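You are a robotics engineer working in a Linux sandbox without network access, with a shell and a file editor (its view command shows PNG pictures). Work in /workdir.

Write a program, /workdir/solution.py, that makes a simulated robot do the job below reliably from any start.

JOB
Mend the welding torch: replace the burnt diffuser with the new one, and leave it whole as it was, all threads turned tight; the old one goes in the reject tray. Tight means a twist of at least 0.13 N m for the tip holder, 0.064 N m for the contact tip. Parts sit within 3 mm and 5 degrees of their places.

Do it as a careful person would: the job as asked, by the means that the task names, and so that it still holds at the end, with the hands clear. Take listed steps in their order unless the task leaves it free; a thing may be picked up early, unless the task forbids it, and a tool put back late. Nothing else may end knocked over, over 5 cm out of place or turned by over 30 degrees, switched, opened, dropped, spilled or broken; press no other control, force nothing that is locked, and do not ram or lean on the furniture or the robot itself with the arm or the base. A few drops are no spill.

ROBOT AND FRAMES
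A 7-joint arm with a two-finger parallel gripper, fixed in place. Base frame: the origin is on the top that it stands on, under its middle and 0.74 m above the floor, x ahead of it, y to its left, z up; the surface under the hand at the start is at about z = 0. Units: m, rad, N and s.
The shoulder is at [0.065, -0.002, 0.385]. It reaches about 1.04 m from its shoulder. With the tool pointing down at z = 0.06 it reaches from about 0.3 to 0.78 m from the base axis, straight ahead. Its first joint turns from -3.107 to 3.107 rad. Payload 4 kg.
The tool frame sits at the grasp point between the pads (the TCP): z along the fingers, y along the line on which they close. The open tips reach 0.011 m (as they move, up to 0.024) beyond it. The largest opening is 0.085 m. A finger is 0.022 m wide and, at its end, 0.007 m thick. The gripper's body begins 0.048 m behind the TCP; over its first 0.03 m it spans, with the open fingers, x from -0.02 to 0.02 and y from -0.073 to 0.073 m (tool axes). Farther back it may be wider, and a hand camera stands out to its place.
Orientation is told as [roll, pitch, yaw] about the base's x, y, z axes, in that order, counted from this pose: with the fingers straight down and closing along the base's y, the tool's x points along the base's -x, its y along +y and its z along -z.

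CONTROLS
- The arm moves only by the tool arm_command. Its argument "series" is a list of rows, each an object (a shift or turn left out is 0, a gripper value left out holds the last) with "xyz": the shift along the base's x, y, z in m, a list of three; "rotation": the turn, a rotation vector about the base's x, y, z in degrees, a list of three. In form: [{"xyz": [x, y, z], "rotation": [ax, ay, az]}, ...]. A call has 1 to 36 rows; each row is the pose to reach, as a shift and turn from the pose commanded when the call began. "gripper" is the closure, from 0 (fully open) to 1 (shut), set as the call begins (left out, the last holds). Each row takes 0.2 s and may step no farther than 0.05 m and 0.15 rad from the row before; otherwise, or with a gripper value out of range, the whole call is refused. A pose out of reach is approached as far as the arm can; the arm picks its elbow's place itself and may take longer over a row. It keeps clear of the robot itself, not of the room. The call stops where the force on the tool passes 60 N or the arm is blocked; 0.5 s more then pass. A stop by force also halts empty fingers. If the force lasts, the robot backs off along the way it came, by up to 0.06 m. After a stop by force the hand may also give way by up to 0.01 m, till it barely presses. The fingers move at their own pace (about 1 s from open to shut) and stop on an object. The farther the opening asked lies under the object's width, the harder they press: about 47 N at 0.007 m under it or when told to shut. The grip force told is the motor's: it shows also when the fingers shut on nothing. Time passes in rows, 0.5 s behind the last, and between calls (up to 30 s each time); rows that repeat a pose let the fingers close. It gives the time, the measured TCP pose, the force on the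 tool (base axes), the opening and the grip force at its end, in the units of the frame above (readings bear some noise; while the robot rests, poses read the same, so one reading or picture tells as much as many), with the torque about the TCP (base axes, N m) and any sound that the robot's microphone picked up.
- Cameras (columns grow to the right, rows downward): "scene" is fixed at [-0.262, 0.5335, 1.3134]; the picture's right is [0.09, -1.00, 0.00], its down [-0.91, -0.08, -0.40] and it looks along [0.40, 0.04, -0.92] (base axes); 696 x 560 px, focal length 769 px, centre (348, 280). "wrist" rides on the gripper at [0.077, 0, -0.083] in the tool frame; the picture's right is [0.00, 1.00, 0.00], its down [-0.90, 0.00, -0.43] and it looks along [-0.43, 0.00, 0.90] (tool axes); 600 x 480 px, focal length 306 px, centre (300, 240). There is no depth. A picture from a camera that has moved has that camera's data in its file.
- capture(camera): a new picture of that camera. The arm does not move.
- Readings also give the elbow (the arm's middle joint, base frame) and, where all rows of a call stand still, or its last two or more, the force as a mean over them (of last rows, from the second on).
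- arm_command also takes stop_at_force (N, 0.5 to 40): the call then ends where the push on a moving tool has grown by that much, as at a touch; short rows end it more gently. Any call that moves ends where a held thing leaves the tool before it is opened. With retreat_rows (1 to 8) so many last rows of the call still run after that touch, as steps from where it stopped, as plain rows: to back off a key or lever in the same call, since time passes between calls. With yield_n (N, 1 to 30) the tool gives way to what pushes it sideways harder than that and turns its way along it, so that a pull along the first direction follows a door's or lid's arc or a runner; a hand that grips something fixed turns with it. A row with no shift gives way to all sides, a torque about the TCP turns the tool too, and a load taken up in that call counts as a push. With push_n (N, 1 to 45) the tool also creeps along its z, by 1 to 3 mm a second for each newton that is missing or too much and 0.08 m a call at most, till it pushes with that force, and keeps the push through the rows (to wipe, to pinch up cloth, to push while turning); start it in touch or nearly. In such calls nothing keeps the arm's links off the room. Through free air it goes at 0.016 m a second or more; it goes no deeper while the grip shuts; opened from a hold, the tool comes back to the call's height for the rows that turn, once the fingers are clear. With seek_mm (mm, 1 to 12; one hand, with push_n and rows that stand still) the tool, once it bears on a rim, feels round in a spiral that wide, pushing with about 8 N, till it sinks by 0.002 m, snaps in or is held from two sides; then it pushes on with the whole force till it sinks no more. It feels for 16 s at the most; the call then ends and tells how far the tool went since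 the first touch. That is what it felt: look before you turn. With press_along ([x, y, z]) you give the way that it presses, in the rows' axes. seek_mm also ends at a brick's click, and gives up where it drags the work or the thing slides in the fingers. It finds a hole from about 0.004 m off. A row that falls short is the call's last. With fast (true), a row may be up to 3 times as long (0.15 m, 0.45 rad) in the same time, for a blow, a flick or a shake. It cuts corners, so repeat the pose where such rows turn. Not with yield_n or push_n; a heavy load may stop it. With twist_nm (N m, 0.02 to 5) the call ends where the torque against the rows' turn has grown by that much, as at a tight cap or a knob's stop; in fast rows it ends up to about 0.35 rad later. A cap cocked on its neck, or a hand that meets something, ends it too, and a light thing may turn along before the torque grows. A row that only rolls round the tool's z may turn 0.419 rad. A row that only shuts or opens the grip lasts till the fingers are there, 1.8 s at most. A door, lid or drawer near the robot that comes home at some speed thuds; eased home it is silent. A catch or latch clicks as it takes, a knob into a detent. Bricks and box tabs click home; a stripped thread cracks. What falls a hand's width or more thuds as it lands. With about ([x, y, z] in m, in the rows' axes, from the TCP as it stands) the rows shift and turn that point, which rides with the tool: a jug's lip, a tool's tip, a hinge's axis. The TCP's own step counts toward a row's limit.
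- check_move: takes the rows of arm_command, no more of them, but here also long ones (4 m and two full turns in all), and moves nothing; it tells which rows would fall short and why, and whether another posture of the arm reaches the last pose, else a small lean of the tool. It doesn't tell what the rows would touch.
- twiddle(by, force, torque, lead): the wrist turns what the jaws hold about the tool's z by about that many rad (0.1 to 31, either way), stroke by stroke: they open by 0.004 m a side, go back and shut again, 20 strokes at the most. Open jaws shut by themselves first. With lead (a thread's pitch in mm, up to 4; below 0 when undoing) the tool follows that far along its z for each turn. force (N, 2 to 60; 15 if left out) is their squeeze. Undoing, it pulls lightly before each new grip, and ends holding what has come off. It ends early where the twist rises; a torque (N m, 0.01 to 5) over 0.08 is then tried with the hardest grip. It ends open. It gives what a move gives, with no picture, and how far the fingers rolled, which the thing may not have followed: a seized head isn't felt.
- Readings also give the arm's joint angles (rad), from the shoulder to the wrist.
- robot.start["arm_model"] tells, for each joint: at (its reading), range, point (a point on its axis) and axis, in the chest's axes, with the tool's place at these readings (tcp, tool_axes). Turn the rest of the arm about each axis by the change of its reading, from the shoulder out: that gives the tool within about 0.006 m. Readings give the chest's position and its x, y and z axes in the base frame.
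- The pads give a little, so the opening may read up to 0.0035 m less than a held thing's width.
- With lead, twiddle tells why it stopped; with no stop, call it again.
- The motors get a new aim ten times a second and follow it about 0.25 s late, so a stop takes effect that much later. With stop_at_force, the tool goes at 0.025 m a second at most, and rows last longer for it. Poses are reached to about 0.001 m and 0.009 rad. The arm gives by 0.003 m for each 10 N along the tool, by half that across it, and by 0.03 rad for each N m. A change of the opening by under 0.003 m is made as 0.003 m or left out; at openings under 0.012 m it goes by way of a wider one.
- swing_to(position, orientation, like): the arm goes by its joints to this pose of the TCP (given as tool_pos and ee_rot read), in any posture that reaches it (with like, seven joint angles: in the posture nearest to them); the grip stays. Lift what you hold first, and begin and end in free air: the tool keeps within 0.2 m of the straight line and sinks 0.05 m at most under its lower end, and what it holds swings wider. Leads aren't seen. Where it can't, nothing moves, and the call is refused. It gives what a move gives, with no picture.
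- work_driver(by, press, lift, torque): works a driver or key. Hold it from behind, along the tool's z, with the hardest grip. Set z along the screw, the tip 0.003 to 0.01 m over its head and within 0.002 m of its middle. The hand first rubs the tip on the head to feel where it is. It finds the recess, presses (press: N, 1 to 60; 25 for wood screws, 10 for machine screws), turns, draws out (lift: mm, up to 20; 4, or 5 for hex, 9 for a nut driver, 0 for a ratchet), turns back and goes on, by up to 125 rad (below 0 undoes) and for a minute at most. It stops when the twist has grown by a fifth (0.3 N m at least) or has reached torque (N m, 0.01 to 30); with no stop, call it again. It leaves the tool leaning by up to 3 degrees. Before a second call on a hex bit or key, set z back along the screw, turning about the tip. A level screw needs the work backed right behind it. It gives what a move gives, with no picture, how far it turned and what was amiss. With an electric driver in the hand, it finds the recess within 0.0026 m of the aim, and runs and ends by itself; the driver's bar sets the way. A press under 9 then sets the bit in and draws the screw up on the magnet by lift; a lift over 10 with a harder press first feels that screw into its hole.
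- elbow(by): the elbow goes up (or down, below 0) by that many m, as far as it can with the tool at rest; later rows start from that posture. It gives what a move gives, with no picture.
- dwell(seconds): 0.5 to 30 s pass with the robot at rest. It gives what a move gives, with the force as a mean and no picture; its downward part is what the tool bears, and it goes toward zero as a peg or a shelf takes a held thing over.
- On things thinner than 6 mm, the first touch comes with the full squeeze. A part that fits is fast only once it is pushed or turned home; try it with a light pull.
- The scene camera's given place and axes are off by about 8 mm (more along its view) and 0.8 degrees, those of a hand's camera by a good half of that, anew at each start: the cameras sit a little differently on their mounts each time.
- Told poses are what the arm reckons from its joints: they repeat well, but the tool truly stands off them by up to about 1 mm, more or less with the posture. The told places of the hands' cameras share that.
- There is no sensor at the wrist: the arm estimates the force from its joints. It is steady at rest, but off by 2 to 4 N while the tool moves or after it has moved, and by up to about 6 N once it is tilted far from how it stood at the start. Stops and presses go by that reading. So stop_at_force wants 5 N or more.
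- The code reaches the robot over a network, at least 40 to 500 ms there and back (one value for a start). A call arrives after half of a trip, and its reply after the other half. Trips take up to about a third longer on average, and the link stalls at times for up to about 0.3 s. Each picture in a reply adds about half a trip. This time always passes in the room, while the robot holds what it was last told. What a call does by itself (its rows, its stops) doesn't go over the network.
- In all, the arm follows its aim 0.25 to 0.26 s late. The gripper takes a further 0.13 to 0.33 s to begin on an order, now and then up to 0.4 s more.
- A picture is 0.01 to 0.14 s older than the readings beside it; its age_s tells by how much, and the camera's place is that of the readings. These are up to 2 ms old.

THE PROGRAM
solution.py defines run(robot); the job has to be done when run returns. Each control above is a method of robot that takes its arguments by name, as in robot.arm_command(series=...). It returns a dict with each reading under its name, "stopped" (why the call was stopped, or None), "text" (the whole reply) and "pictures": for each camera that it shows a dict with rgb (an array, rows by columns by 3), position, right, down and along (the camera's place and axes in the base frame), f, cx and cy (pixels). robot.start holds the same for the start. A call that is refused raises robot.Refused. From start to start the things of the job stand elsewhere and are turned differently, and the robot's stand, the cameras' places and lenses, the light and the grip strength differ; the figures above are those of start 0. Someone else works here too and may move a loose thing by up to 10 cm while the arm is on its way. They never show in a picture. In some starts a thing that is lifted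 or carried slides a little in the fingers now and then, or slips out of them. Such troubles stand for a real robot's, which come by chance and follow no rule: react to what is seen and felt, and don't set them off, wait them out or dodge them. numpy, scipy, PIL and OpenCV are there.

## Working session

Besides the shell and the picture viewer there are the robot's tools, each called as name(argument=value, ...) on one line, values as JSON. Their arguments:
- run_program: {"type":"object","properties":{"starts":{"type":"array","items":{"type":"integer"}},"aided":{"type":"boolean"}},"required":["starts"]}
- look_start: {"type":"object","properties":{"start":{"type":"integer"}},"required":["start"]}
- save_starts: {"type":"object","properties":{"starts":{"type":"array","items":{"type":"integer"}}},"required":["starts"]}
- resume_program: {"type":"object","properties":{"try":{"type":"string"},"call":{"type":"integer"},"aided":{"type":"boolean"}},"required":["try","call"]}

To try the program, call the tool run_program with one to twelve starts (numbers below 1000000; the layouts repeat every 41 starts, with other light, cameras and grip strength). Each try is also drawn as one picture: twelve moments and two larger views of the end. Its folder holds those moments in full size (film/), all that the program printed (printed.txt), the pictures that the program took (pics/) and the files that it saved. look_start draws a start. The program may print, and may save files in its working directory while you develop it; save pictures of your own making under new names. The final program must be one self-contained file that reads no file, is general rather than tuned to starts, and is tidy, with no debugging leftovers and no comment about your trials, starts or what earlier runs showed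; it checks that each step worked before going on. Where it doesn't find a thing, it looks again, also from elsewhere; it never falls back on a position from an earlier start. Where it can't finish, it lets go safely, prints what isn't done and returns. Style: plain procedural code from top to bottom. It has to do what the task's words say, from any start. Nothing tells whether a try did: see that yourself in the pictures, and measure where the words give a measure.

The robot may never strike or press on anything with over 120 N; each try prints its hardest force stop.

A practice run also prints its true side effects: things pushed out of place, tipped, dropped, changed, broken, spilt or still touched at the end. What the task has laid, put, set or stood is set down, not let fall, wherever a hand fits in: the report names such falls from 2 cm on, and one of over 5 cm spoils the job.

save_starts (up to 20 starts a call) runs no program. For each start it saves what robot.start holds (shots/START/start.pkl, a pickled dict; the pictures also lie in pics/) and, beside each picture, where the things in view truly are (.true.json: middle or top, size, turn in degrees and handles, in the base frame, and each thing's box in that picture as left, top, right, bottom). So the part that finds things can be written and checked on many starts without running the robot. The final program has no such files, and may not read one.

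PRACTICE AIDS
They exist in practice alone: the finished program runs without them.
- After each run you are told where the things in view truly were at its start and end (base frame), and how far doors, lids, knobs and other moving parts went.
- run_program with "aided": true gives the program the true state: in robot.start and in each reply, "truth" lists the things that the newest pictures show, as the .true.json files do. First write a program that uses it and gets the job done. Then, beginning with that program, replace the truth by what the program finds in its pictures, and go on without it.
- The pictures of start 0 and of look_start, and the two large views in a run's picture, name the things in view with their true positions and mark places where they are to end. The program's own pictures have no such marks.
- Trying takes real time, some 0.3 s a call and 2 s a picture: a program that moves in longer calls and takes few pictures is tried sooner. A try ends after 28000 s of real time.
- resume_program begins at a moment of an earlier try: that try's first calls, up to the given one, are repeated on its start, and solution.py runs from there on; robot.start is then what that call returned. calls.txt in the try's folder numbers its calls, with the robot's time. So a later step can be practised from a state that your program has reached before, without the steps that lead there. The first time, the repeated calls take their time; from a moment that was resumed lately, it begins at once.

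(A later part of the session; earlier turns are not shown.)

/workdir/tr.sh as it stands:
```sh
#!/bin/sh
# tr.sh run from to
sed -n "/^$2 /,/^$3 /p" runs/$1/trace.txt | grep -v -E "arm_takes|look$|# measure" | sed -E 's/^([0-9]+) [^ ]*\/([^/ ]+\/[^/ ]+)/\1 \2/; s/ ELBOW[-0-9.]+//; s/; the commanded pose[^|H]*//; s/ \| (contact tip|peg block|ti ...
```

resume_program(try="040_start53", call=109, aided=true)

```text
start 53: the program ran to its end; ended at 1185 s after 442 calls; force stops 0; side effects: none; picture: runs/042_start53/film.png
truly, at the start (base frame, m): new diffuser middle [0.531, 0.094, 0.019], turned 111.0 degrees; contact tip middle [0.52, 0.12, 0.161], turned -180.0 degrees; torch nozzle middle [0.52, 0.12, 0.133], turned 180.0 degrees; scrap top [0.77, 0.13, 0.004], turned 180.0 degrees; torch leaflet middle [0.469, -0.082, 0.133], turned 175.0 degrees
truly, at the end (base frame, m): insulating ring middle [0.52, 0.12, 0.109], turned -180.0 degrees; new diffuser middle [0.536, 0.124, 0.019], turned 104.0 degrees; tip holder middle [0.44, 0.26, 0.011], turned -176.0 degrees; contact tip middle [0.44, 0.26, 0.032], turned -176.0 degrees; torch nozzle middle [0.58, 0.24, 0.043], turned -170.0 degrees; burnt diffuser middle [0.751, 0.126, 0.013], turned 175.0 degrees; scrap top [0.771, 0.13, 0.004], turned -180.0 degrees; torch leaflet middle [0.438, -0.124, 0.133], turned 163.0 degrees; tip block middle [0.31, 0.08, 0.007], turned 180.0 degrees; peg block middle [0.35, 0.18, 0.01], turned 180.0 degrees; reject tray middle [0.771, 0.13, 0.015], turned -180.0 degrees
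[442] FAIL the new diffuser was not found
```

resume_program(try="041_start70", call=34, aided=true)

```text
start 70: the program ran to its end; ended at 153 s after 47 calls; force stops 0; side effects: none; picture: runs/043_start70/film.png
truly, at the start (base frame, m): new diffuser middle [0.48, 0.318, 0.009], turned -143.0 degrees; contact tip middle [0.42, 0.22, 0.161], turned -180.0 degrees; torch nozzle middle [0.42, 0.22, 0.133], turned 180.0 degrees; scrap top [0.67, 0.23, 0.004], turned 180.0 degrees; torch leaflet middle [0.504, -0.062, 0.133], turned -168.0 degrees
truly, at the end (base frame, m): new diffuser middle [0.48, 0.318, 0.009], turned -143.0 degrees; tip holder middle [0.42, 0.22, 0.14], turned -180.0 degrees; contact tip middle [0.42, 0.22, 0.161], turned -180.0 degrees; torch nozzle middle [0.493, 0.111, 0.014], turned -146.0 degrees; burnt diffuser middle [0.42, 0.22, 0.12], turned 180.0 degrees; scrap top [0.67, 0.23, 0.004], turned 180.0 degrees; torch leaflet middle [0.504, -0.062, 0.133], turned -168.0 degrees; reject tray middle [0.67, 0.23, 0.015], turned 180.0 degrees; tip block middle [0.21, 0.18, 0.007], turned 180.0 degrees; peg block middle [0.25, 0.28, 0.01], turned 180.0 degrees
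[47] OK
```

```bash
cd /workdir && ./tr.sh 042_start53 1 70 | grep -v look_round | cut -c1-200 | head -40; ./tr.sh 043_start70 1 40 | grep -v look_round | cut -c1-200 | head -40
```

```text
1 back_off/set_fingers t444 p[0.5268,0.0836,0.0389] r[-0,-0.5,1.25] w0.0216 g0 F[1,-1,0] | new diffuser [0.536,0.124,0.019] y104 t0 | torch nozzle [0.58,0.24,0.043] y-170 t0
2 TEST/back_off t446 p[0.5164,0.0518,0.1003] r[0,-0.5,1.24] w0.0216 g0 F[-1,1,-0]
   # lying? new diffuser [ 0.5309  0.1262 -1.9576] 0.3583 0.0 [0.36, 0.35, 0.29, 0.29, 0.27, 0.27]
   # spots [[0.427, -0.002, 0], [0.731, -0.19, 0], [0.587, -0.262, 0], [0.395, 0.002, 0]]
   # lying? new diffuser [ 0.414  -0.0426  6.1673] 0.508 0.01 [0.49, 0.49, 0.49, 0.5, 0.51, 0.51]
   # lying? new diffuser [ 0.7311 -0.1899  0.    ] 0.0 0.0 [0, -0.21, 0, -0.21, 0, -0.21]
   # lying? new diffuser [ 0.5871 -0.2619  0.    ] 0.0 0.0 [0, 0, 0, 0, 0, 0]
   # lying? new diffuser [ 3.7350e-01 -2.3000e-03  2.9653e+00] 0.4735 0.0 [0.47, 0.47, 0.44, 0.44, 0.46, 0.46]
   # spots [[0.531, 0.13, 0], [0.435, -0.002, 0], [0.383, 0.01, 0], [0.531, -0.01, 0]]
1 back_off/set_fingers t68 p[0.4508,0.1585,0.2561] r[-0,-0,-2.75] w0.0277 g0 F[-1,0,0] | new diffuser [0.48,0.318,0.009] y-143 t0 | torch nozzle [0.429,0.197,0.193] y169 t40
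2 TEST/back_off t70 p[0.4507,0.1585,0.3261] r[-0,-0,-2.75] w0.0277 g0 F[-2,-1,-2]
3 grip_on_torch/set_fingers t71 p[0.4508,0.1585,0.3262] r[-0,-0,-2.75] w0.0456 g0 F[-2,-1,-2]
4 grip_on_torch/travel t73 p[0.4208,0.2193,0.3147] r[-0,-0,-2.59] w0.0456 g0 F[-0,-1,-1]
5 get_off_torch/grip_on_torch t74 p[0.4212,0.2196,0.2949] r[0,0,-2.59] w0.0456 g0 F[-1,-0,1]
6 grip_on_torch/lower t78 p[0.4209,0.2203,0.2388] r[0,0,-2.59] w0.0456 g0 F[-1,1,-1] STOP stopped in row 16: the force on the tool changed by as much as was asked| torch nozzle [0.43,0.197,0
7 grip_on_torch/lower t80 p[0.4222,0.2199,0.2384] r[0,0,-2.6] w0.0456 g0 F[-1,1,-0] STOP stopped in row 4: the force on the tool changed by as much as was asked| torch nozzle [0.431,0.197,0.
   # PRINT Setback: the fingers met something on the way down to the nozzle.
8 back_off/set_fingers t81 p[0.4211,0.2198,0.2383] r[0,0,-2.6] w0.0535 g0 F[-1,1,-1] | torch nozzle [0.431,0.196,0.192] y173 t42
9 TEST/back_off t83 p[0.4207,0.219,0.3082] r[0,0,-2.6] w0.0535 g0 F[-0,1,-1] | torch nozzle [0.431,0.196,0.193] y173 t42
10 grip_on_torch/set_fingers t84 p[0.4206,0.219,0.308] r[0,0,-2.6] w0.0456 g0 F[-0,1,-1]
11 grip_on_torch/travel t86 p[0.4203,0.2184,0.3138] r[-0.01,0,-2.6] w0.0456 g0 F[-1,1,-1]
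12 get_off_torch/grip_on_torch t87 p[0.4209,0.2187,0.2946] r[0,0,-2.6] w0.0456 g0 F[-0,-0,0]
13 grip_on_torch/lower t91 p[0.4206,0.2195,0.236] r[0,-0,-2.59] w0.0456 g0 F[-3,2,2] STOP stopped in row 17: the force on the tool changed by as much as was asked| torch nozzle [0.431,0.195,
14 grip_on_torch/lower t93 p[0.4214,0.2192,0.2357] r[0.01,0,-2.59] w0.0456 g0 F[-2,1,2] STOP stopped in row 5: the force on the tool changed by as much as was asked| torch nozzle [0.432,0.19
   # PRINT Setback: the fingers met something on the way down to the nozzle.
15 back_off/set_fingers t94 p[0.4205,0.2191,0.2351] r[-0,-0,-2.59] w0.0535 g0 F[-2,2,2] | torch nozzle [0.432,0.194,0.192] y176 t45
16 TEST/back_off t96 p[0.4203,0.2186,0.305] r[-0,-0,-2.59] w0.0535 g0 F[-2,-1,-1]
17 grip_on_torch/set_fingers t97 p[0.4203,0.2186,0.3048] r[-0,-0,-2.59] w0.0456 g0 F[-2,-1,-1]
18 grip_on_torch/travel t99 p[0.4207,0.2194,0.3146] r[0.01,0,-2.59] w0.0456 g0 F[-1,-1,-1]
19 get_off_torch/grip_on_torch t100 p[0.4212,0.2195,0.2944] r[-0,-0,-2.59] w0.0456 g0 F[-1,-1,-0]
20 grip_on_torch/lower t104 p[0.4214,0.2203,0.2314] r[0,0,-2.6] w0.0456 g0 F[-2,1,-0] STOP stopped in row 19: the force on the tool changed by as much as was asked| torch nozzle [0.433,0.194
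21 grip_on_torch/lower t106 p[0.4213,0.2198,0.2303] r[0,0,-2.6] w0.0456 g0 F[-2,2,1] STOP stopped in row 4: the force on the tool changed by as much as was asked| torch nozzle [0.434,0.193,0
22 grip_on_torch/lower t108 p[0.4218,0.2195,0.2286] r[-0,0,-2.6] w0.0456 g0 F[-2,2,1] STOP stopped in row 6: the force on the tool changed by as much as was asked| torch nozzle [0.435,0.192,
23 grip_on_torch/lower t110 p[0.422,0.2195,0.2261] r[0,0.01,-2.6] w0.0456 g0 F[-2,1,1] STOP stopped in row 6: the force on the tool changed by as much as was asked| torch nozzle [0.436,0.191
24 grip_on_torch/lower t112 p[0.4218,0.2195,0.2225] r[0,0,-2.6] w0.0456 g0 F[-1,1,0] STOP stopped in row 6: the force on the tool changed by as much as was asked| torch nozzle [0.438,0.189,0
25 grip_on_torch/lower t117 p[0.4208,0.2193,0.187] r[0,-0,-2.59] w0.0456 g0 F[-1,-0,1] heard: thud, thud | torch nozzle [0.493,0.111,0.014] y-146 t90
26 grip_on_torch/lower t122 p[0.4203,0.2192,0.1597] r[-0.01,0,-2.59] w0.0456 g0 F[-1,-1,0]
27 close_on/set_fingers t123 p[0.4204,0.2192,0.1597] r[-0.01,0,-2.59] w0.0207 g0 F[-1,-1,0]
28 back_off/set_fingers t125 p[0.4204,0.2192,0.1597] r[-0.01,0,-2.59] w0.0288 g0 F[-1,-1,0]
29 get_off_torch/back_off t127 p[0.4202,0.2188,0.2302] r[0,-0,-2.59] w0.0288 g0 F[-0,-0,-1]
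   # spots [[0.491, 0.114, 0], [0.507, 0.086, 0], [0.475, 0.143, 0]]
```

```bash
cd /workdir && grep -n -E "0\.5[23].*0\.1[23]" runs/042_start53/trace.txt | grep "#" | cut -c1-170 | head; grep -E "leaflet" runs/042_start53/trace.txt | sed -E 's/^([0-9]+) [^ ]*\/([^/ ]+\/[^/ ]+) (t[0-9]+ p[^ ]*).*(torch leaflet [^|]*).*/\1 \2 \3 \4/' | cut -c1-150 | head -5; sed -n '/spots \[\[0.531, 0.13/,+14p' runs/042_start53/trace.txt | head -18 | cut -c1-160
```

```text
15:   # lying? new diffuser [ 0.5309  0.1262 -1.9576] 0.3583 0.0 [0.36, 0.35, 0.29, 0.29, 0.27, 0.27]
87:   # spots [[0.531, 0.13, 0.0], [0.435, -0.002, 0.0], [0.383, 0.01, 0.0], [0.531, -0.01, 0.0]]
100:   # lying? new diffuser [ 0.5338  0.126  -3.0422] 0.6451 0.0 [0.65, 0.64, 0.53, 0.54, 0.46, 0.46]
149:   # spots [[0.535, 0.126, 0.0], [0.527, -0.006, 0.0], [0.407, 0.002, 0.0], [0.627, -0.018, 0.0]]
162:   # lying? new diffuser [0.5347 0.1276 2.9549] 0.66 0.0 [0.66, 0.66, 0.54, 0.54, 0.43, 0.42]
180:   # lying? new diffuser [0.5344 0.127  3.0172] 0.6588 0.0 [0.66, 0.66, 0.54, 0.54, 0.47, 0.46]
190:   # spots [[0.415, -0.0, 0.0], [0.535, -0.008, 0.0], [0.535, 0.124, 0.0], [0.447, -0.004, 0.0]]
229:   # lying? new diffuser [ 0.5337  0.1276 -1.186 ] 0.6297 0.0 [0.63, 0.63, 0.55, 0.56, 0.45, 0.44]
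247:   # lying? new diffuser [ 0.5337  0.1266 -2.9231] 0.6652 0.0 [0.67, 0.66, 0.56, 0.57, 0.48, 0.47]
257:   # spots [[0.405, 0.0, 0.0], [0.437, -0.004, 0.0], [0.537, -0.008, 0.0], [0.537, 0.124, 0.0]]
1 back_off/set_fingers t444 p[0.5268,0.0836,0.0389] torch leaflet [0.468,-0.096,0.133] y175 t0 
2 TEST/back_off t446 p[0.5164,0.0518,0.1003] r[0.0,-0.5,1.24] w0.0216 g0 F[-1.0,1.0,-0.0] ELBOW0.11 | torch leaflet [0.468,-0.097,0.133] y175 t0
253 look_round/travel t882 p[0.699,-0.1661,0.1255] torch leaflet [0.475,-0.145,0.133] y162 t0
256 look_round/travel t886 p[0.6981,-0.1655,0.1247] torch leaflet [0.473,-0.144,0.133] y162 t0
259 look_round/travel t891 p[0.6982,-0.1656,0.1254] torch leaflet [0.438,-0.124,0.133] y163 t0
   # spots [[0.531, 0.13, 0.0], [0.435, -0.002, 0.0], [0.383, 0.01, 0.0], [0.531, -0.01, 0.0]]
66 TEST/fit_diffuser/slip_over/pick_up/find/examine/look_round/<genexpr>/arm_takes
67 TEST/fit_diffuser/slip_over/pick_up/find/examine/look_round/travel t550 p[0.5258,0.1799,0.1254] r[-0.0,-0.0,-1.37] w0.0216 g0 F[0.0,1.0,0.0]
68 TEST/fit_diffuser/slip_over/pick_up/find/examine/look_round/look
69 TEST/fit_diffuser/slip_over/pick_up/find/examine/look_round/<genexpr>/arm_takes
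70 TEST/fit_diffuser/slip_over/pick_up/find/examine/look_round/travel t555 p[0.5794,0.1436,0.1247] r[0.0,0.0,-2.87] w0.0216 g0 F[0.0,-1.0,2.0] ELBOW0.04
71 TEST/fit_diffuser/slip_over/pick_up/find/examine/look_round/look
72 TEST/fit_diffuser/slip_over/pick_up/find/examine/look_round/<genexpr>/arm_takes
73 TEST/fit_diffuser/slip_over/pick_up/find/examine/look_round/travel t560 p[0.5317,0.1298,0.2049] r[-0.0,-0.0,2.01] w0.0216 g0 F[-0.0,0.0,0.0] ELBOW0.11
74 TEST/fit_diffuser/slip_over/pick_up/find/examine/look_round/look
   # measure new diffuser 1.61 [0.0105 0.0056]
   # measure new diffuser 0.81 [0.0096 0.0045]
   # measure new diffuser 0.83 [0.0136 0.0046]
   # lying? new diffuser [ 0.5338  0.126  -3.0422] 0.6451 0.0 [0.65, 0.64, 0.53, 0.54, 0.46, 0.46]
75 TEST/fit_diffuser/slip_over/pick_up/find/examine/look_round/<genexpr>/arm_takes
```

```bash
cd /workdir && cat mk.sh && wc -l src/* && cat src/00_head.py src/10_shapes.py src/20_camera.py
```

```text
#!/bin/sh
# mk.sh [final | testfile]
cd /workdir
if [ "$1" = final ]; then cat src/*.py | grep -v 'job\["robot"\].note(' > solution.py; else cat src/*.py devwrap.py $1 > solution.py; fi
python -m py_compile solution.py
   22 src/00_head.py
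  107 src/10_shapes.py
   50 src/20_camera.py
   54 src/30_rings.py
   60 src/40_colours.py
   92 src/45_things.py
  218 src/50_arm.py
  191 src/60_find.py
  286 src/70_handle.py
  192 src/80_torch.py
   61 src/90_run.py
 1333 total
from contextlib import suppress
from itertools import combinations, product

import cv2
import numpy as np
from scipy.optimize import least_squares
from scipy.spatial.transform import Rotation

# The arm and the hand (m); the elbow sways aside by so much for each radian that the hand swivels.
SHOULDER, CAMERA_ON_TOOL = np.array([0.06, 0.0, 0.385]), np.array([0.077, 0.0, -0.083])
UPPER_ARM, FOREARM, WRIST_TO_TCP, LONGEST_SPAN, ELBOW_SWAY = 0.42, 0.314, 0.31, 0.715, 0.06
FULL_OPENING, FINGER_END = 0.085, 0.0235

# Ways of working (m, rad).
HIGH, HOVER, PLAY, PUSH = 0.38, 0.06, 0.018, 0.06
SWIVEL_LIMIT, TRIES = 2.4, 20
SWIVELS, LEANS = (0.0, 0.8, -0.8, 1.6, -1.6), (0.0, 0.2, -0.2, 0.35, -0.35, 0.5, -0.5, 0.7, -0.7, 0.9, -0.9)
QUARTER_TURNS = [(lean, lean - np.pi / 2) for lean in (0.67, 0.76, 0.57)]
LOOKOUTS = [(0, 0), (0.14, 0.14), (-0.14, 0.14), (-0.14, -0.14), (0.14, -0.14), (0, 0)]
CALIBRATION_VIEWS = [(HIGH, 0.0, (0, 0)), (0.33, 1.8, (0.03, 0)), (0.21, 1.8, (0, 0)), (0.21, 0.0, (0, 0)),
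                     (0.28, 0.0, (0, 0.03)), (0.21, -1.8, (0, 0)), (0.33, -1.8, (-0.03, -0.03))]


# ---------------------------------------------------------------- shapes and clearance

def wrap(angle):
    return (angle + np.pi) % (2 * np.pi) - np.pi


def turned(heading, lean=0.0):
    """Axes turned by heading about the vertical, then leant about their own y."""
    return Rotation.from_euler("ZY", [heading, lean]).as_matrix()


def tool_axes(pose):
    """The tool's axes at a pose: x, y, z, the heading of the camera's side, the hand's lean to that side."""
    return turned(pose[3], pose[4]) * [1, -1, -1]


def lattice(xs, ys, zs, step):
    """Points through a block, given by its three ranges."""
    ticks = [np.linspace(low, high, int(np.ceil(abs(high - low) / step)) + 1) for low, high in (xs, ys, zs)]
    return np.stack(np.meshgrid(*ticks), -1).reshape(-1, 3)


def outline(xs, ys, z, step=0.012):
    """Points round a level rectangle."""
    sides = [(xs, (y, y)) for y in ys] + [((x, x), ys) for x in xs]
    return np.vstack([lattice(along_x, along_y, (z, z), step) for along_x, along_y in sides])


def circle(radius, z, count=16):
    angles = np.arange(count) * 2 * np.pi / count
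    return np.stack([radius * np.cos(angles), radius * np.sin(angles), 0 * angles + z], -1)


def finger_points(opening):
    """Points on the links of the finger at the tool's +y, link by link."""
    inner = opening / 2
    end = FINGER_END - 0.0125 * (opening / FULL_OPENING) ** 2.5
    return [lattice((-0.011, 0.011), (inner, inner + 0.008), (end - 0.038, end), 0.006),
            lattice((-0.014, 0.014), (inner + 0.004, inner + 0.02), (end - 0.05, end - 0.03), 0.01),
            lattice((-0.02, 0.02), (inner + 0.004, inner + 0.032), (-0.048, end - 0.05), 0.01),
            lattice((-0.02, 0.02), (0, 0.064 + 0.1 * opening), (-0.095, -0.048), 0.014)]


def hand_points(opening):
    """Points on the fingers, the palm, the wrist and what they carry, in the tool's axes."""
    finger = np.vstack(finger_points(opening))
    palm = [circle(0.04 if z > -0.13 else 0.048, z, 20) for z in np.arange(-0.078, -0.34, -0.02)]
    fittings = [lattice((0.06, 0.1), (-0.02, 0.02), (-0.112, -0.072), 0.014),
                lattice((0.04, 0.06), (-0.01, 0.01), (-0.125, -0.095), 0.014),
                lattice((0.05, 0.09), (-0.046, 0.046), (-0.19, -0.135), 0.03),
                lattice((-0.065, -0.04), (-0.034, 0.034), (-0.135, -0.08), 0.016)]
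    return np.vstack([finger, finger * [1, -1, 1]] + palm + fittings)


def solid(place, xs, ys, zs, rounding=0.0, lean=0.0):
    """A block with rounded edges, given by its ranges about a place (x, y, heading)."""
    low, high = np.array([xs, ys, zs], float).T
    axes = turned(place[2], lean)
    return np.array([place[0], place[1], 0.0]) + axes @ (low + high) / 2, axes, (high - low) / 2, rounding


def corners(centre, axes, half, rounding):
    return centre + (lattice((-1, 1), (-1, 1), (-1, 1), 2) * (half + rounding)) @ axes.T


def distance(points, solids):
    """Each point's distance from the nearest solid; below zero inside one."""
    nearest = np.full(np.shape(points)[:-1], 1.0)
    for centre, axes, half, rounding in solids:
        beyond = np.abs((points - centre) @ axes) - half
        apart = np.linalg.norm(np.maximum(beyond, 0), axis=-1) + np.minimum(beyond.max(-1), 0)
        nearest = np.minimum(nearest, apart - rounding)
    return nearest


def clearance(poses, points, solids):
    """The least distance between the solids and points that ride with the tool through these poses."""
    return distance(np.array([pose[:3] + points @ tool_axes(pose).T for pose in poses]), solids).min()


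def azimuth(point):
    return np.arctan2(point[1] - SHOULDER[1], point[0] - SHOULDER[0])


def wrist_from_shoulder(pose):
    return pose[:3] - WRIST_TO_TCP * tool_axes(pose)[:, 2] - SHOULDER


def drawn_in(pose):
    """The pose, moved toward the base where it would overstretch the arm."""
    x, y, z = wrist_from_shoulder(pose)
    excess = max(1 - np.sqrt(LONGEST_SPAN ** 2 - z ** 2) / np.hypot(x, y), 0)
    return pose - [excess * x, excess * y, 0, 0, 0]


def in_reach(pose, walls):
    """Whether the arm takes this pose with its elbow up and off the walls, and its wrist bent the plain way."""
    along, to_wrist = tool_axes(pose)[:, 2], wrist_from_shoulder(pose)
    span = np.linalg.norm(to_wrist)
    if not 0.26 < span < LONGEST_SPAN:
        return False
    droop = np.arccos((span ** 2 + FOREARM ** 2 - UPPER_ARM ** 2) / (2 * span * FOREARM)) - np.arcsin(to_wrist[2] / span)
    forearm, left, over = turned(np.arctan2(to_wrist[1], to_wrist[0]), droop).T
    elbow = SHOULDER + to_wrist - FOREARM * forearm - ELBOW_SWAY * (pose[3] - azimuth(pose)) * left
    return forearm @ along > np.cos(1.95) and over @ along < 0.2 - 0.5 * abs(pose[4]) and distance(elbow, walls) > 0.06

# ---------------------------------------------------------------- camera geometry

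def make_shot(picture, mount=np.zeros(6), blockers=()):
    """A picture with its camera, whose told place mount corrects; blockers are point sets that hide the view."""
    left, _, right = np.linalg.svd(np.array([picture["right"], picture["down"], picture["along"]], float).T)
    shot = {"rgb": np.asarray(picture["rgb"], np.float32), "f": picture["f"],
            "centre": np.array([picture["cx"] - 0.5, picture["cy"] - 0.5]),
            "told": (np.array(picture["position"], float), left @ right), "blockers": list(blockers)}
    return remounted(shot, mount)


def remounted(shot, mount):
    """The shot with its camera shifted and turned (a rotation vector) from its told place."""
    origin, axes = shot["told"]
    return {**shot, "origin": origin + axes @ mount[:3], "axes": axes @ Rotation.from_rotvec(mount[3:]).as_matrix()}


def project(shot, points):
    local = (np.asarray(points, float) - shot["origin"]) @ shot["axes"]
    return shot["centre"] + shot["f"] * local[..., :2] / np.maximum(local[..., 2:], 1e-4)


def sample(image, pixels):
    """The image's values at these pixels, interpolated; zero outside it."""
    grid = np.clip(pixels, -1e4, 1e4).astype(np.float32)
    flat = grid.reshape(-1, grid.shape[-2], 2)
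    return cv2.remap(image, flat[..., 0], flat[..., 1], cv2.INTER_LINEAR).reshape(grid.shape[:-1])


def level_grid(centre, half, step):
    """Points of a level square about the centre, indexed [x, y]."""
    ticks = np.arange(-round(half / step), round(half / step) + 1) * step
    x, y = np.meshgrid(ticks, ticks, indexing="ij")
    return np.asarray(centre, float) + np.stack([x, y, 0 * x], -1)


def crossing(sightings):
    """The point nearest to the rays of these (shot, point) sightings, and how far the worst ray misses it."""
    rays = [(shot["origin"], (point - shot["origin"]) / np.linalg.norm(point - shot["origin"])) for shot, point in sightings]
    across = [np.eye(3) - np.outer(way, way) for _, way in rays]
    point = np.linalg.lstsq(sum(across), sum(a @ origin for a, (origin, _) in zip(across, rays)), rcond=None)[0]
    return point, max(np.linalg.norm(a @ (point - origin)) for a, (origin, _) in zip(across, rays))



def on_line(shot, seen, start, along):
    """The point of a line (start, unit direction) that is nearest to the shot's ray through a point, and how near."""
    ray = seen - shot["origin"]
    depth, station = np.linalg.lstsq(np.stack([ray, -along], 1), start - shot["origin"], rcond=None)[0]
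    return start + station * along, np.linalg.norm(shot["origin"] + depth * ray - start - station * along)
```

```bash
cd /workdir && cat src/30_rings.py src/40_colours.py src/45_things.py
```

```text
# ---------------------------------------------------------------- round faces, measured finely

def tones(shot, face):
    """For each of the face's edges, the picture in the tone that rises across that edge."""
    logs = 100 * np.log(shot["rgb"] + 10)
    return [logs @ np.float32(tone) for _, tone, _ in face]


def spot_face(shot, guess, face, reach):
    """The likeliest centre, within reach of the guess and on its level, of a face with round edges; and its score."""
    outer = max(radius for radius, _, _ in face)
    step = max(0.0003, 0.5 * np.linalg.norm(guess - shot["origin"]) / shot["f"])
    grid = level_grid(guess, reach + outer + 3 * step, step)
    offsets = level_grid([0, 0, 0], outer + 2 * step, step)[..., :2]
    apart = np.linalg.norm(offsets, axis=-1) + 1e-9
    score = 0
    for (radius, _, weight), tone in zip(face, tones(shot, face)):
        slope = np.gradient(cv2.GaussianBlur(sample(tone, project(shot, grid)), (0, 0), 1.0))
        band = np.exp(-0.5 * ((apart - radius) / (0.8 * step)) ** 2)
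        for axis in (0, 1):
            kernel = np.float32(weight * band / band.sum() * offsets[..., axis] / apart)
            score = score + cv2.filter2D(slope[axis] / (np.hypot(*slope) + 1.5), -1, kernel)
    score[np.linalg.norm(grid - guess, axis=-1) > reach] = -1
    best = np.unravel_index(np.argmax(score), score.shape)
    return grid[best], float(score[best])


def fit_face(shot, centre, face):
    """Fits the face's round edges on the centre's level: centre, radii and the share of the edges found."""
    pictures = tones(shot, face)
    pixel = np.linalg.norm(centre - shot["origin"]) / shot["f"]
    spokes = circle(1.0, 0.0, 72)
    radii = np.array([radius for radius, _, _ in face])
    shares = np.repeat([weight / len(spokes) for _, _, weight in face], len(spokes))
    design = np.hstack([np.tile(spokes[:, :2], (len(face), 1)), np.repeat(np.eye(len(face)), len(spokes), 0)])
    for span in (3.5, 3.0, 2.5):
        across = np.linspace(-span, span, 29) * pixel
        offsets, strengths = [], []
        for radius, tone in zip(radii, pictures):
            points = centre + spokes[:, None] * (radius + across)[None, :, None]
            slope = np.gradient(cv2.blur(sample(tone, project(shot, points)), (5, 1)), across / pixel, axis=1)
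            peak = slope.max(1, keepdims=True)
            crest = np.maximum(slope - 0.5 * peak, 0) + 1e-9
            offsets.append(crest @ across / crest.sum(1))
            strengths.append(np.clip(peak[:, 0] / 6.0, 0, 1))
        offsets, strengths = np.concatenate(offsets), np.concatenate(strengths)
        weights = strengths * shares + 1e-8
        for _ in range(6):
            change = np.linalg.lstsq(design * weights[:, None] ** 0.5, offsets * weights ** 0.5, rcond=None)[0]
            misses = np.abs(design @ change - offsets) / pixel
            weights = strengths * shares / (1 + (misses / 0.3) ** 2) + 1e-8
        centre, radii = centre + [change[0], change[1], 0], radii + change[2:]
    return centre, radii, float(np.sum(shares * (misses < 0.8) * (strengths > 0.5)))
# ---------------------------------------------------------------- things, found by their colours

def colours(shot):
    """Masks of the colours that matter, judged against the bench's own colour in this picture."""
    if "masks" not in shot:
        rgb = cv2.GaussianBlur(shot["rgb"], (0, 0), 0.8)
        r, g, b = np.moveaxis(rgb[::4, ::4], -1, 0)
        benchlike = (g > 1.02 * r) & (g < 1.45 * r) & (g > 0.98 * b) & (g < 1.35 * b) & (g > 45) & (g < 160)
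        bench = np.median(rgb[::4, ::4][benchlike], 0) if benchlike.sum() > 200 else np.float32([85, 97, 87])
        r, g, b = np.moveaxis((rgb + 4) / (bench + 4), -1, 0)
        light, red, blue = (r + g + b) / 3, np.log(r / g), np.log(b / g)
        seen = np.ones(light.shape, np.uint8)
        for points in shot["blockers"]:
            cv2.fillConvexPoly(seen, cv2.convexHull(np.int32(np.clip(project(shot, points), -3e3, 3e3))), 0)
        masks = {
            "seen": seen,
            "bench": (np.abs(red) < 0.065) & (np.abs(blue) < 0.09) & (light > 0.35) & (light < 1.5),
            "blue": blue - red / 2 > 0.3,
            "orange": (red - blue / 2 > 0.6) & (r > 0.95),
            "metal": (blue - red / 2 < -0.28) & (red - blue / 2 > 0.2),
            "white": (light > np.where(red > 0.065, 1.05, 1.5)) & (np.abs(red - 0.1) < 0.16) & (np.abs(blue) < 0.18),
            "black": (light < np.where(red > 0.1, 0.85, 0.62)) & (np.abs(red - 0.2) < 0.15) & (np.abs(blue) < 0.22),
        }
        shot["masks"] = {name: np.float32(mask * seen) for name, mask in masks.items()}
    return shot["masks"]


def agreement(shots, clues, places):
    """How well the clues (colour, weight, points) hold at each place (x, y, heading): 1 at best."""
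    scores = []
    for batch in np.array_split(places, 1 + len(places) // 5000):
        cos, sin, score = np.cos(batch[:, 2:]), np.sin(batch[:, 2:]), 0
        for colour, weight, (x, y, z) in ((colour, weight, points.T) for colour, weight, points in clues):
            points = np.stack([batch[:, :1] + cos * x - sin * y, batch[:, 1:2] + sin * x + cos * y, 0 * cos + z], -1)
            views = [(colours(shot), project(shot, points)) for shot in shots]
            hits, seen = (sum(sample(masks[name], pixels) for masks, pixels in views) for name in (colour, "seen"))
            score = score + weight * (hits / np.maximum(seen, 1)).mean(1)
        scores.append(score)
    return np.concatenate(scores) / sum(max(weight, 0) for _, weight, _ in clues)


def refine(shots, clues, place, step):
    """The best place for the clues within a step or two of this one, and their agreement there."""
    for scale in (1.0, 0.5, 0.25):
        places = place + scale * lattice((-1, 1), (-1, 1), (-1, 1), 0.34) * [step, step, 0.2]
        scores = agreement(shots, clues, places)
        place = places[scores > scores.max() - 0.01].mean(0)
    return place, float(scores.max())


def fit_clues(shots, clues, centre, reach, step=0.01):
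    """The best place for the clues within reach of the centre, and their agreement; the first holds at any heading."""
    spots = level_grid([centre[0], centre[1], 0], reach, step).reshape(-1, 3)
    spots = spots[agreement(shots, clues[:1], spots) > 0.45]
    if not len(spots):
        return np.array([centre[0], centre[1], 0.0]), 0.0
    extent = max(np.abs(points[:, :2]).max() for _, _, points in clues)
    turns = np.linspace(-np.pi, np.pi, 4 * max(6, int(extent / step)), endpoint=False)
    places = (spots[:, None] + turns[:, None] * [0, 0, 1]).reshape(-1, 3)
    return refine(shots, clues, places[np.argmax(agreement(shots, clues, places))], step)
# ---------------------------------------------------------------- what the things look like

def slab_clues(colour, xs, ys, top):
    """Clues for a low rectangular thing of one colour that stands free on the bench."""
    def rim(grown, levels):
        return np.vstack([outline(np.add(xs, [-grown, grown]), np.add(ys, [-grown, grown]), z) for z in levels])
    return [(colour, 1.0, rim(-0.003, [top])), (colour, -1.0, rim(0.006, [0, top])), ("bench", 0.5, rim(0.018, [0]))]


def on_sheet(along, up):
    """Points on the leaflet's leaning face, by their ranges along its foot and up its slope."""
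    return lattice((0, 0), along, up, 0.02) @ turned(0.0, SHEET_LEAN).T - [0.02, 0, 0]


SHEET_LEAN = np.radians(30)
THINGS = {
    "torch": {
        "clues": [("metal", 1.0, lattice((0, 0), (0, 0), (0.1, 0.165), 0.008)),
                  ("black", 0.5, lattice((0.045, 0.09), (-0.012, 0.012), (0.026, 0.026), 0.012))]
                 + slab_clues("blue", (-0.03, 0.114), (-0.035, 0.035), 0.01),
        "solids": [((-0.03, 0.114), (-0.035, 0.035), (-0.01, 0.01)), ((0.017, 0.058), (-0.021, 0.021), (0.02, 0.081), 0.0, 0.66),
                   ((-0.04, 0.017), (0, 0), (0.058, 0.058), 0.0125, 0.62), ((0, 0), (0, 0), (0.075, 0.1), 0.015),
                   ((0, 0), (0, 0), (0.1, 0.134), 0.005)]},
    "tray": {
        "clues": [("orange", 0.5, circle(0.03, 0.006))] + slab_clues("metal", (-0.065, 0.065), (-0.05, 0.05), 0.03),
        "solids": [((-0.065, 0.065), (y, y), (0, 0.027), 0.004) for y in (-0.048, 0.048)]
                  + [((x, x), (-0.05, 0.05), (0, 0.027), 0.004) for x in (-0.063, 0.063)]},
    "peg block": {
        "clues": [("blue", 0.5, circle(0.01, 0.01))] + slab_clues("blue", (-0.05, 0.05), (-0.022, 0.022), 0.01),
        "solids": [((-0.05, 0.05), (-0.022, 0.022), (-0.01, 0.01))]
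                  + [((x, x), (0, 0), (0, 0.018), 0.005) for x in (-0.025, 0.025)]},
    "tip block": {
        "clues": [("blue", 0.5, circle(0.013, 0.014))] + slab_clues("blue", (-0.022, 0.022), (-0.022, 0.022), 0.014),
        "solids": [((-0.022, 0.022), (-0.022, 0.022), (-0.01, 0.014))]},
    "leaflet": {
        "clues": [("white", 0.2, on_sheet((-0.01, 0.01), (0.03, 0.05))),
                  ("white", 1.0, on_sheet((-0.2, 0.2), (0.007, 0.007))),
                  ("bench", 1.0, lattice((-0.034, -0.034), (-0.2, 0.2), (0, 0), 0.02))]
                 + [("white", weight, on_sheet((y, y), (0.01, 0.2)))
                    for y, weight in ((-0.222, -0.3), (-0.203, 0.4), (0.203, 0.4), (0.222, -0.3))],
        "solids": [((-0.018, 0.13), (-0.212, 0.212), (-0.012, 0.3), 0.0, SHEET_LEAN)]},
}

STAND = solid((0, 0, 0), (-0.12, 0.15), (-0.13, 0.22), (0, 0.1))

# Heights count from a part's foot. A profile lists stretches (from, to, radius). The fingertips end at grip on a standing
# part and at waist on a lying one. On the torch, seat is the foot's level; merely slipped on, a part is proud by so much,
# and by clear it is well off. The top face has round edges (radius, tone that rises outward across it, weight), and is
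# taken as seen where its two marks add up to sure.
DIFFUSER = {"height": 0.018, "width": 0.02, "profile": [(0, 0.018, 0.01)], "grip": 0.0045, "waist": 0.0095,
            "seat": 0.111, "proud": 0.0, "clear": 0.045}
PARTS = {
    "nozzle": {"height": 0.086, "width": 0.028,
               "profile": [(0, 0.02, 0.014), (0.02, 0.062, 0.014), (0.062, 0.076, 0.013), (0.076, 0.086, 0.0108)],
               "grip": 0.0465, "waist": 0.04, "seat": 0.09, "proud": 0.002, "clear": 0.105, "colour": "metal",
               "face": [(0.008, (1, 0, 0), 1.0)], "heel": [(0.011, (1, 0, 0), 1.0)], "sure": 1.5},
    "tip holder": {"height": 0.048, "width": 0.017, "profile": [(0, 0.022, 0.0095), (0.022, 0.048, 0.0052)],
                   "grip": 0.0045, "waist": 0.0095, "seat": 0.129, "proud": 0.008, "clear": 0.045, "colour": "metal",
                   "face": [(0.0035, (-1.5, 0.8, 0), 0.55), (0.0007, (1.5, 0, 0), 0.45)], "sure": 1.22},
    "new diffuser": {**DIFFUSER, "colour": "white",
                     "face": [(0.01, (-0.4, -0.3, -0.3), 0.5), (0.0053, (0.4, 0.3, 0.3), 0.5)], "sure": 1.02},
    "burnt diffuser": {**DIFFUSER, "colour": "black"},
}

# The height of a diffuser's gas holes, the tip holder's pitch, the opening that tells a grip across the corners of its
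# hexagon, and the tool's level for gripping the contact tip.
GAS_HOLES, PITCH, ACROSS_CORNERS, TIP_GRIP = 0.011, 0.00125, 0.018, 0.179


def part_points(name):
    """Points on a part's skin, in its own axes."""
    return np.vstack([circle(radius, z, 12) for low, high, radius in PARTS[name]["profile"]
                      for z in np.linspace(low, high, int((high - low) / 0.012) + 2)])


def lying_clues(name, level):
    """Clues for a part that lies on its side on this level, its waist at the place and its top toward the heading."""
    part = PARTS[name]

    def skin(stations, radius, angles):
        return np.array([[station - part["waist"], radius * np.sin(angle), level + part["width"] / 2 + radius * np.cos(angle)]
                         for station in stations for angle in angles])

    back, flanks = np.linspace(-0.7, 0.7, 5), (-np.pi / 2, np.pi / 2)
    stretches = [(np.linspace(low + 0.0012, high - 0.0012, 7), radius) for low, high, radius in part["profile"]]
    inside = np.vstack([skin(stations, radius, back) for stations, radius in stretches])
    sides = np.vstack([skin(stations, radius - 0.0012, flanks) for stations, radius in stretches])
    beside = np.vstack([skin(stations, radius + 0.002, flanks) for stations, radius in stretches])
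    beyond = np.vstack([skin([-0.0015], stretches[0][1], back), skin([part["height"] + 0.0015], stretches[-1][1], back)])
    return [(part["colour"], 0.1, circle(0.003, level + part["width"] - 0.001, 6)), (part["colour"], 1.0, inside),
            (part["colour"], 0.3, sides), ("bench", -0.3, sides), (part["colour"], -0.6, beside), (part["colour"], -0.4, beyond)]
```

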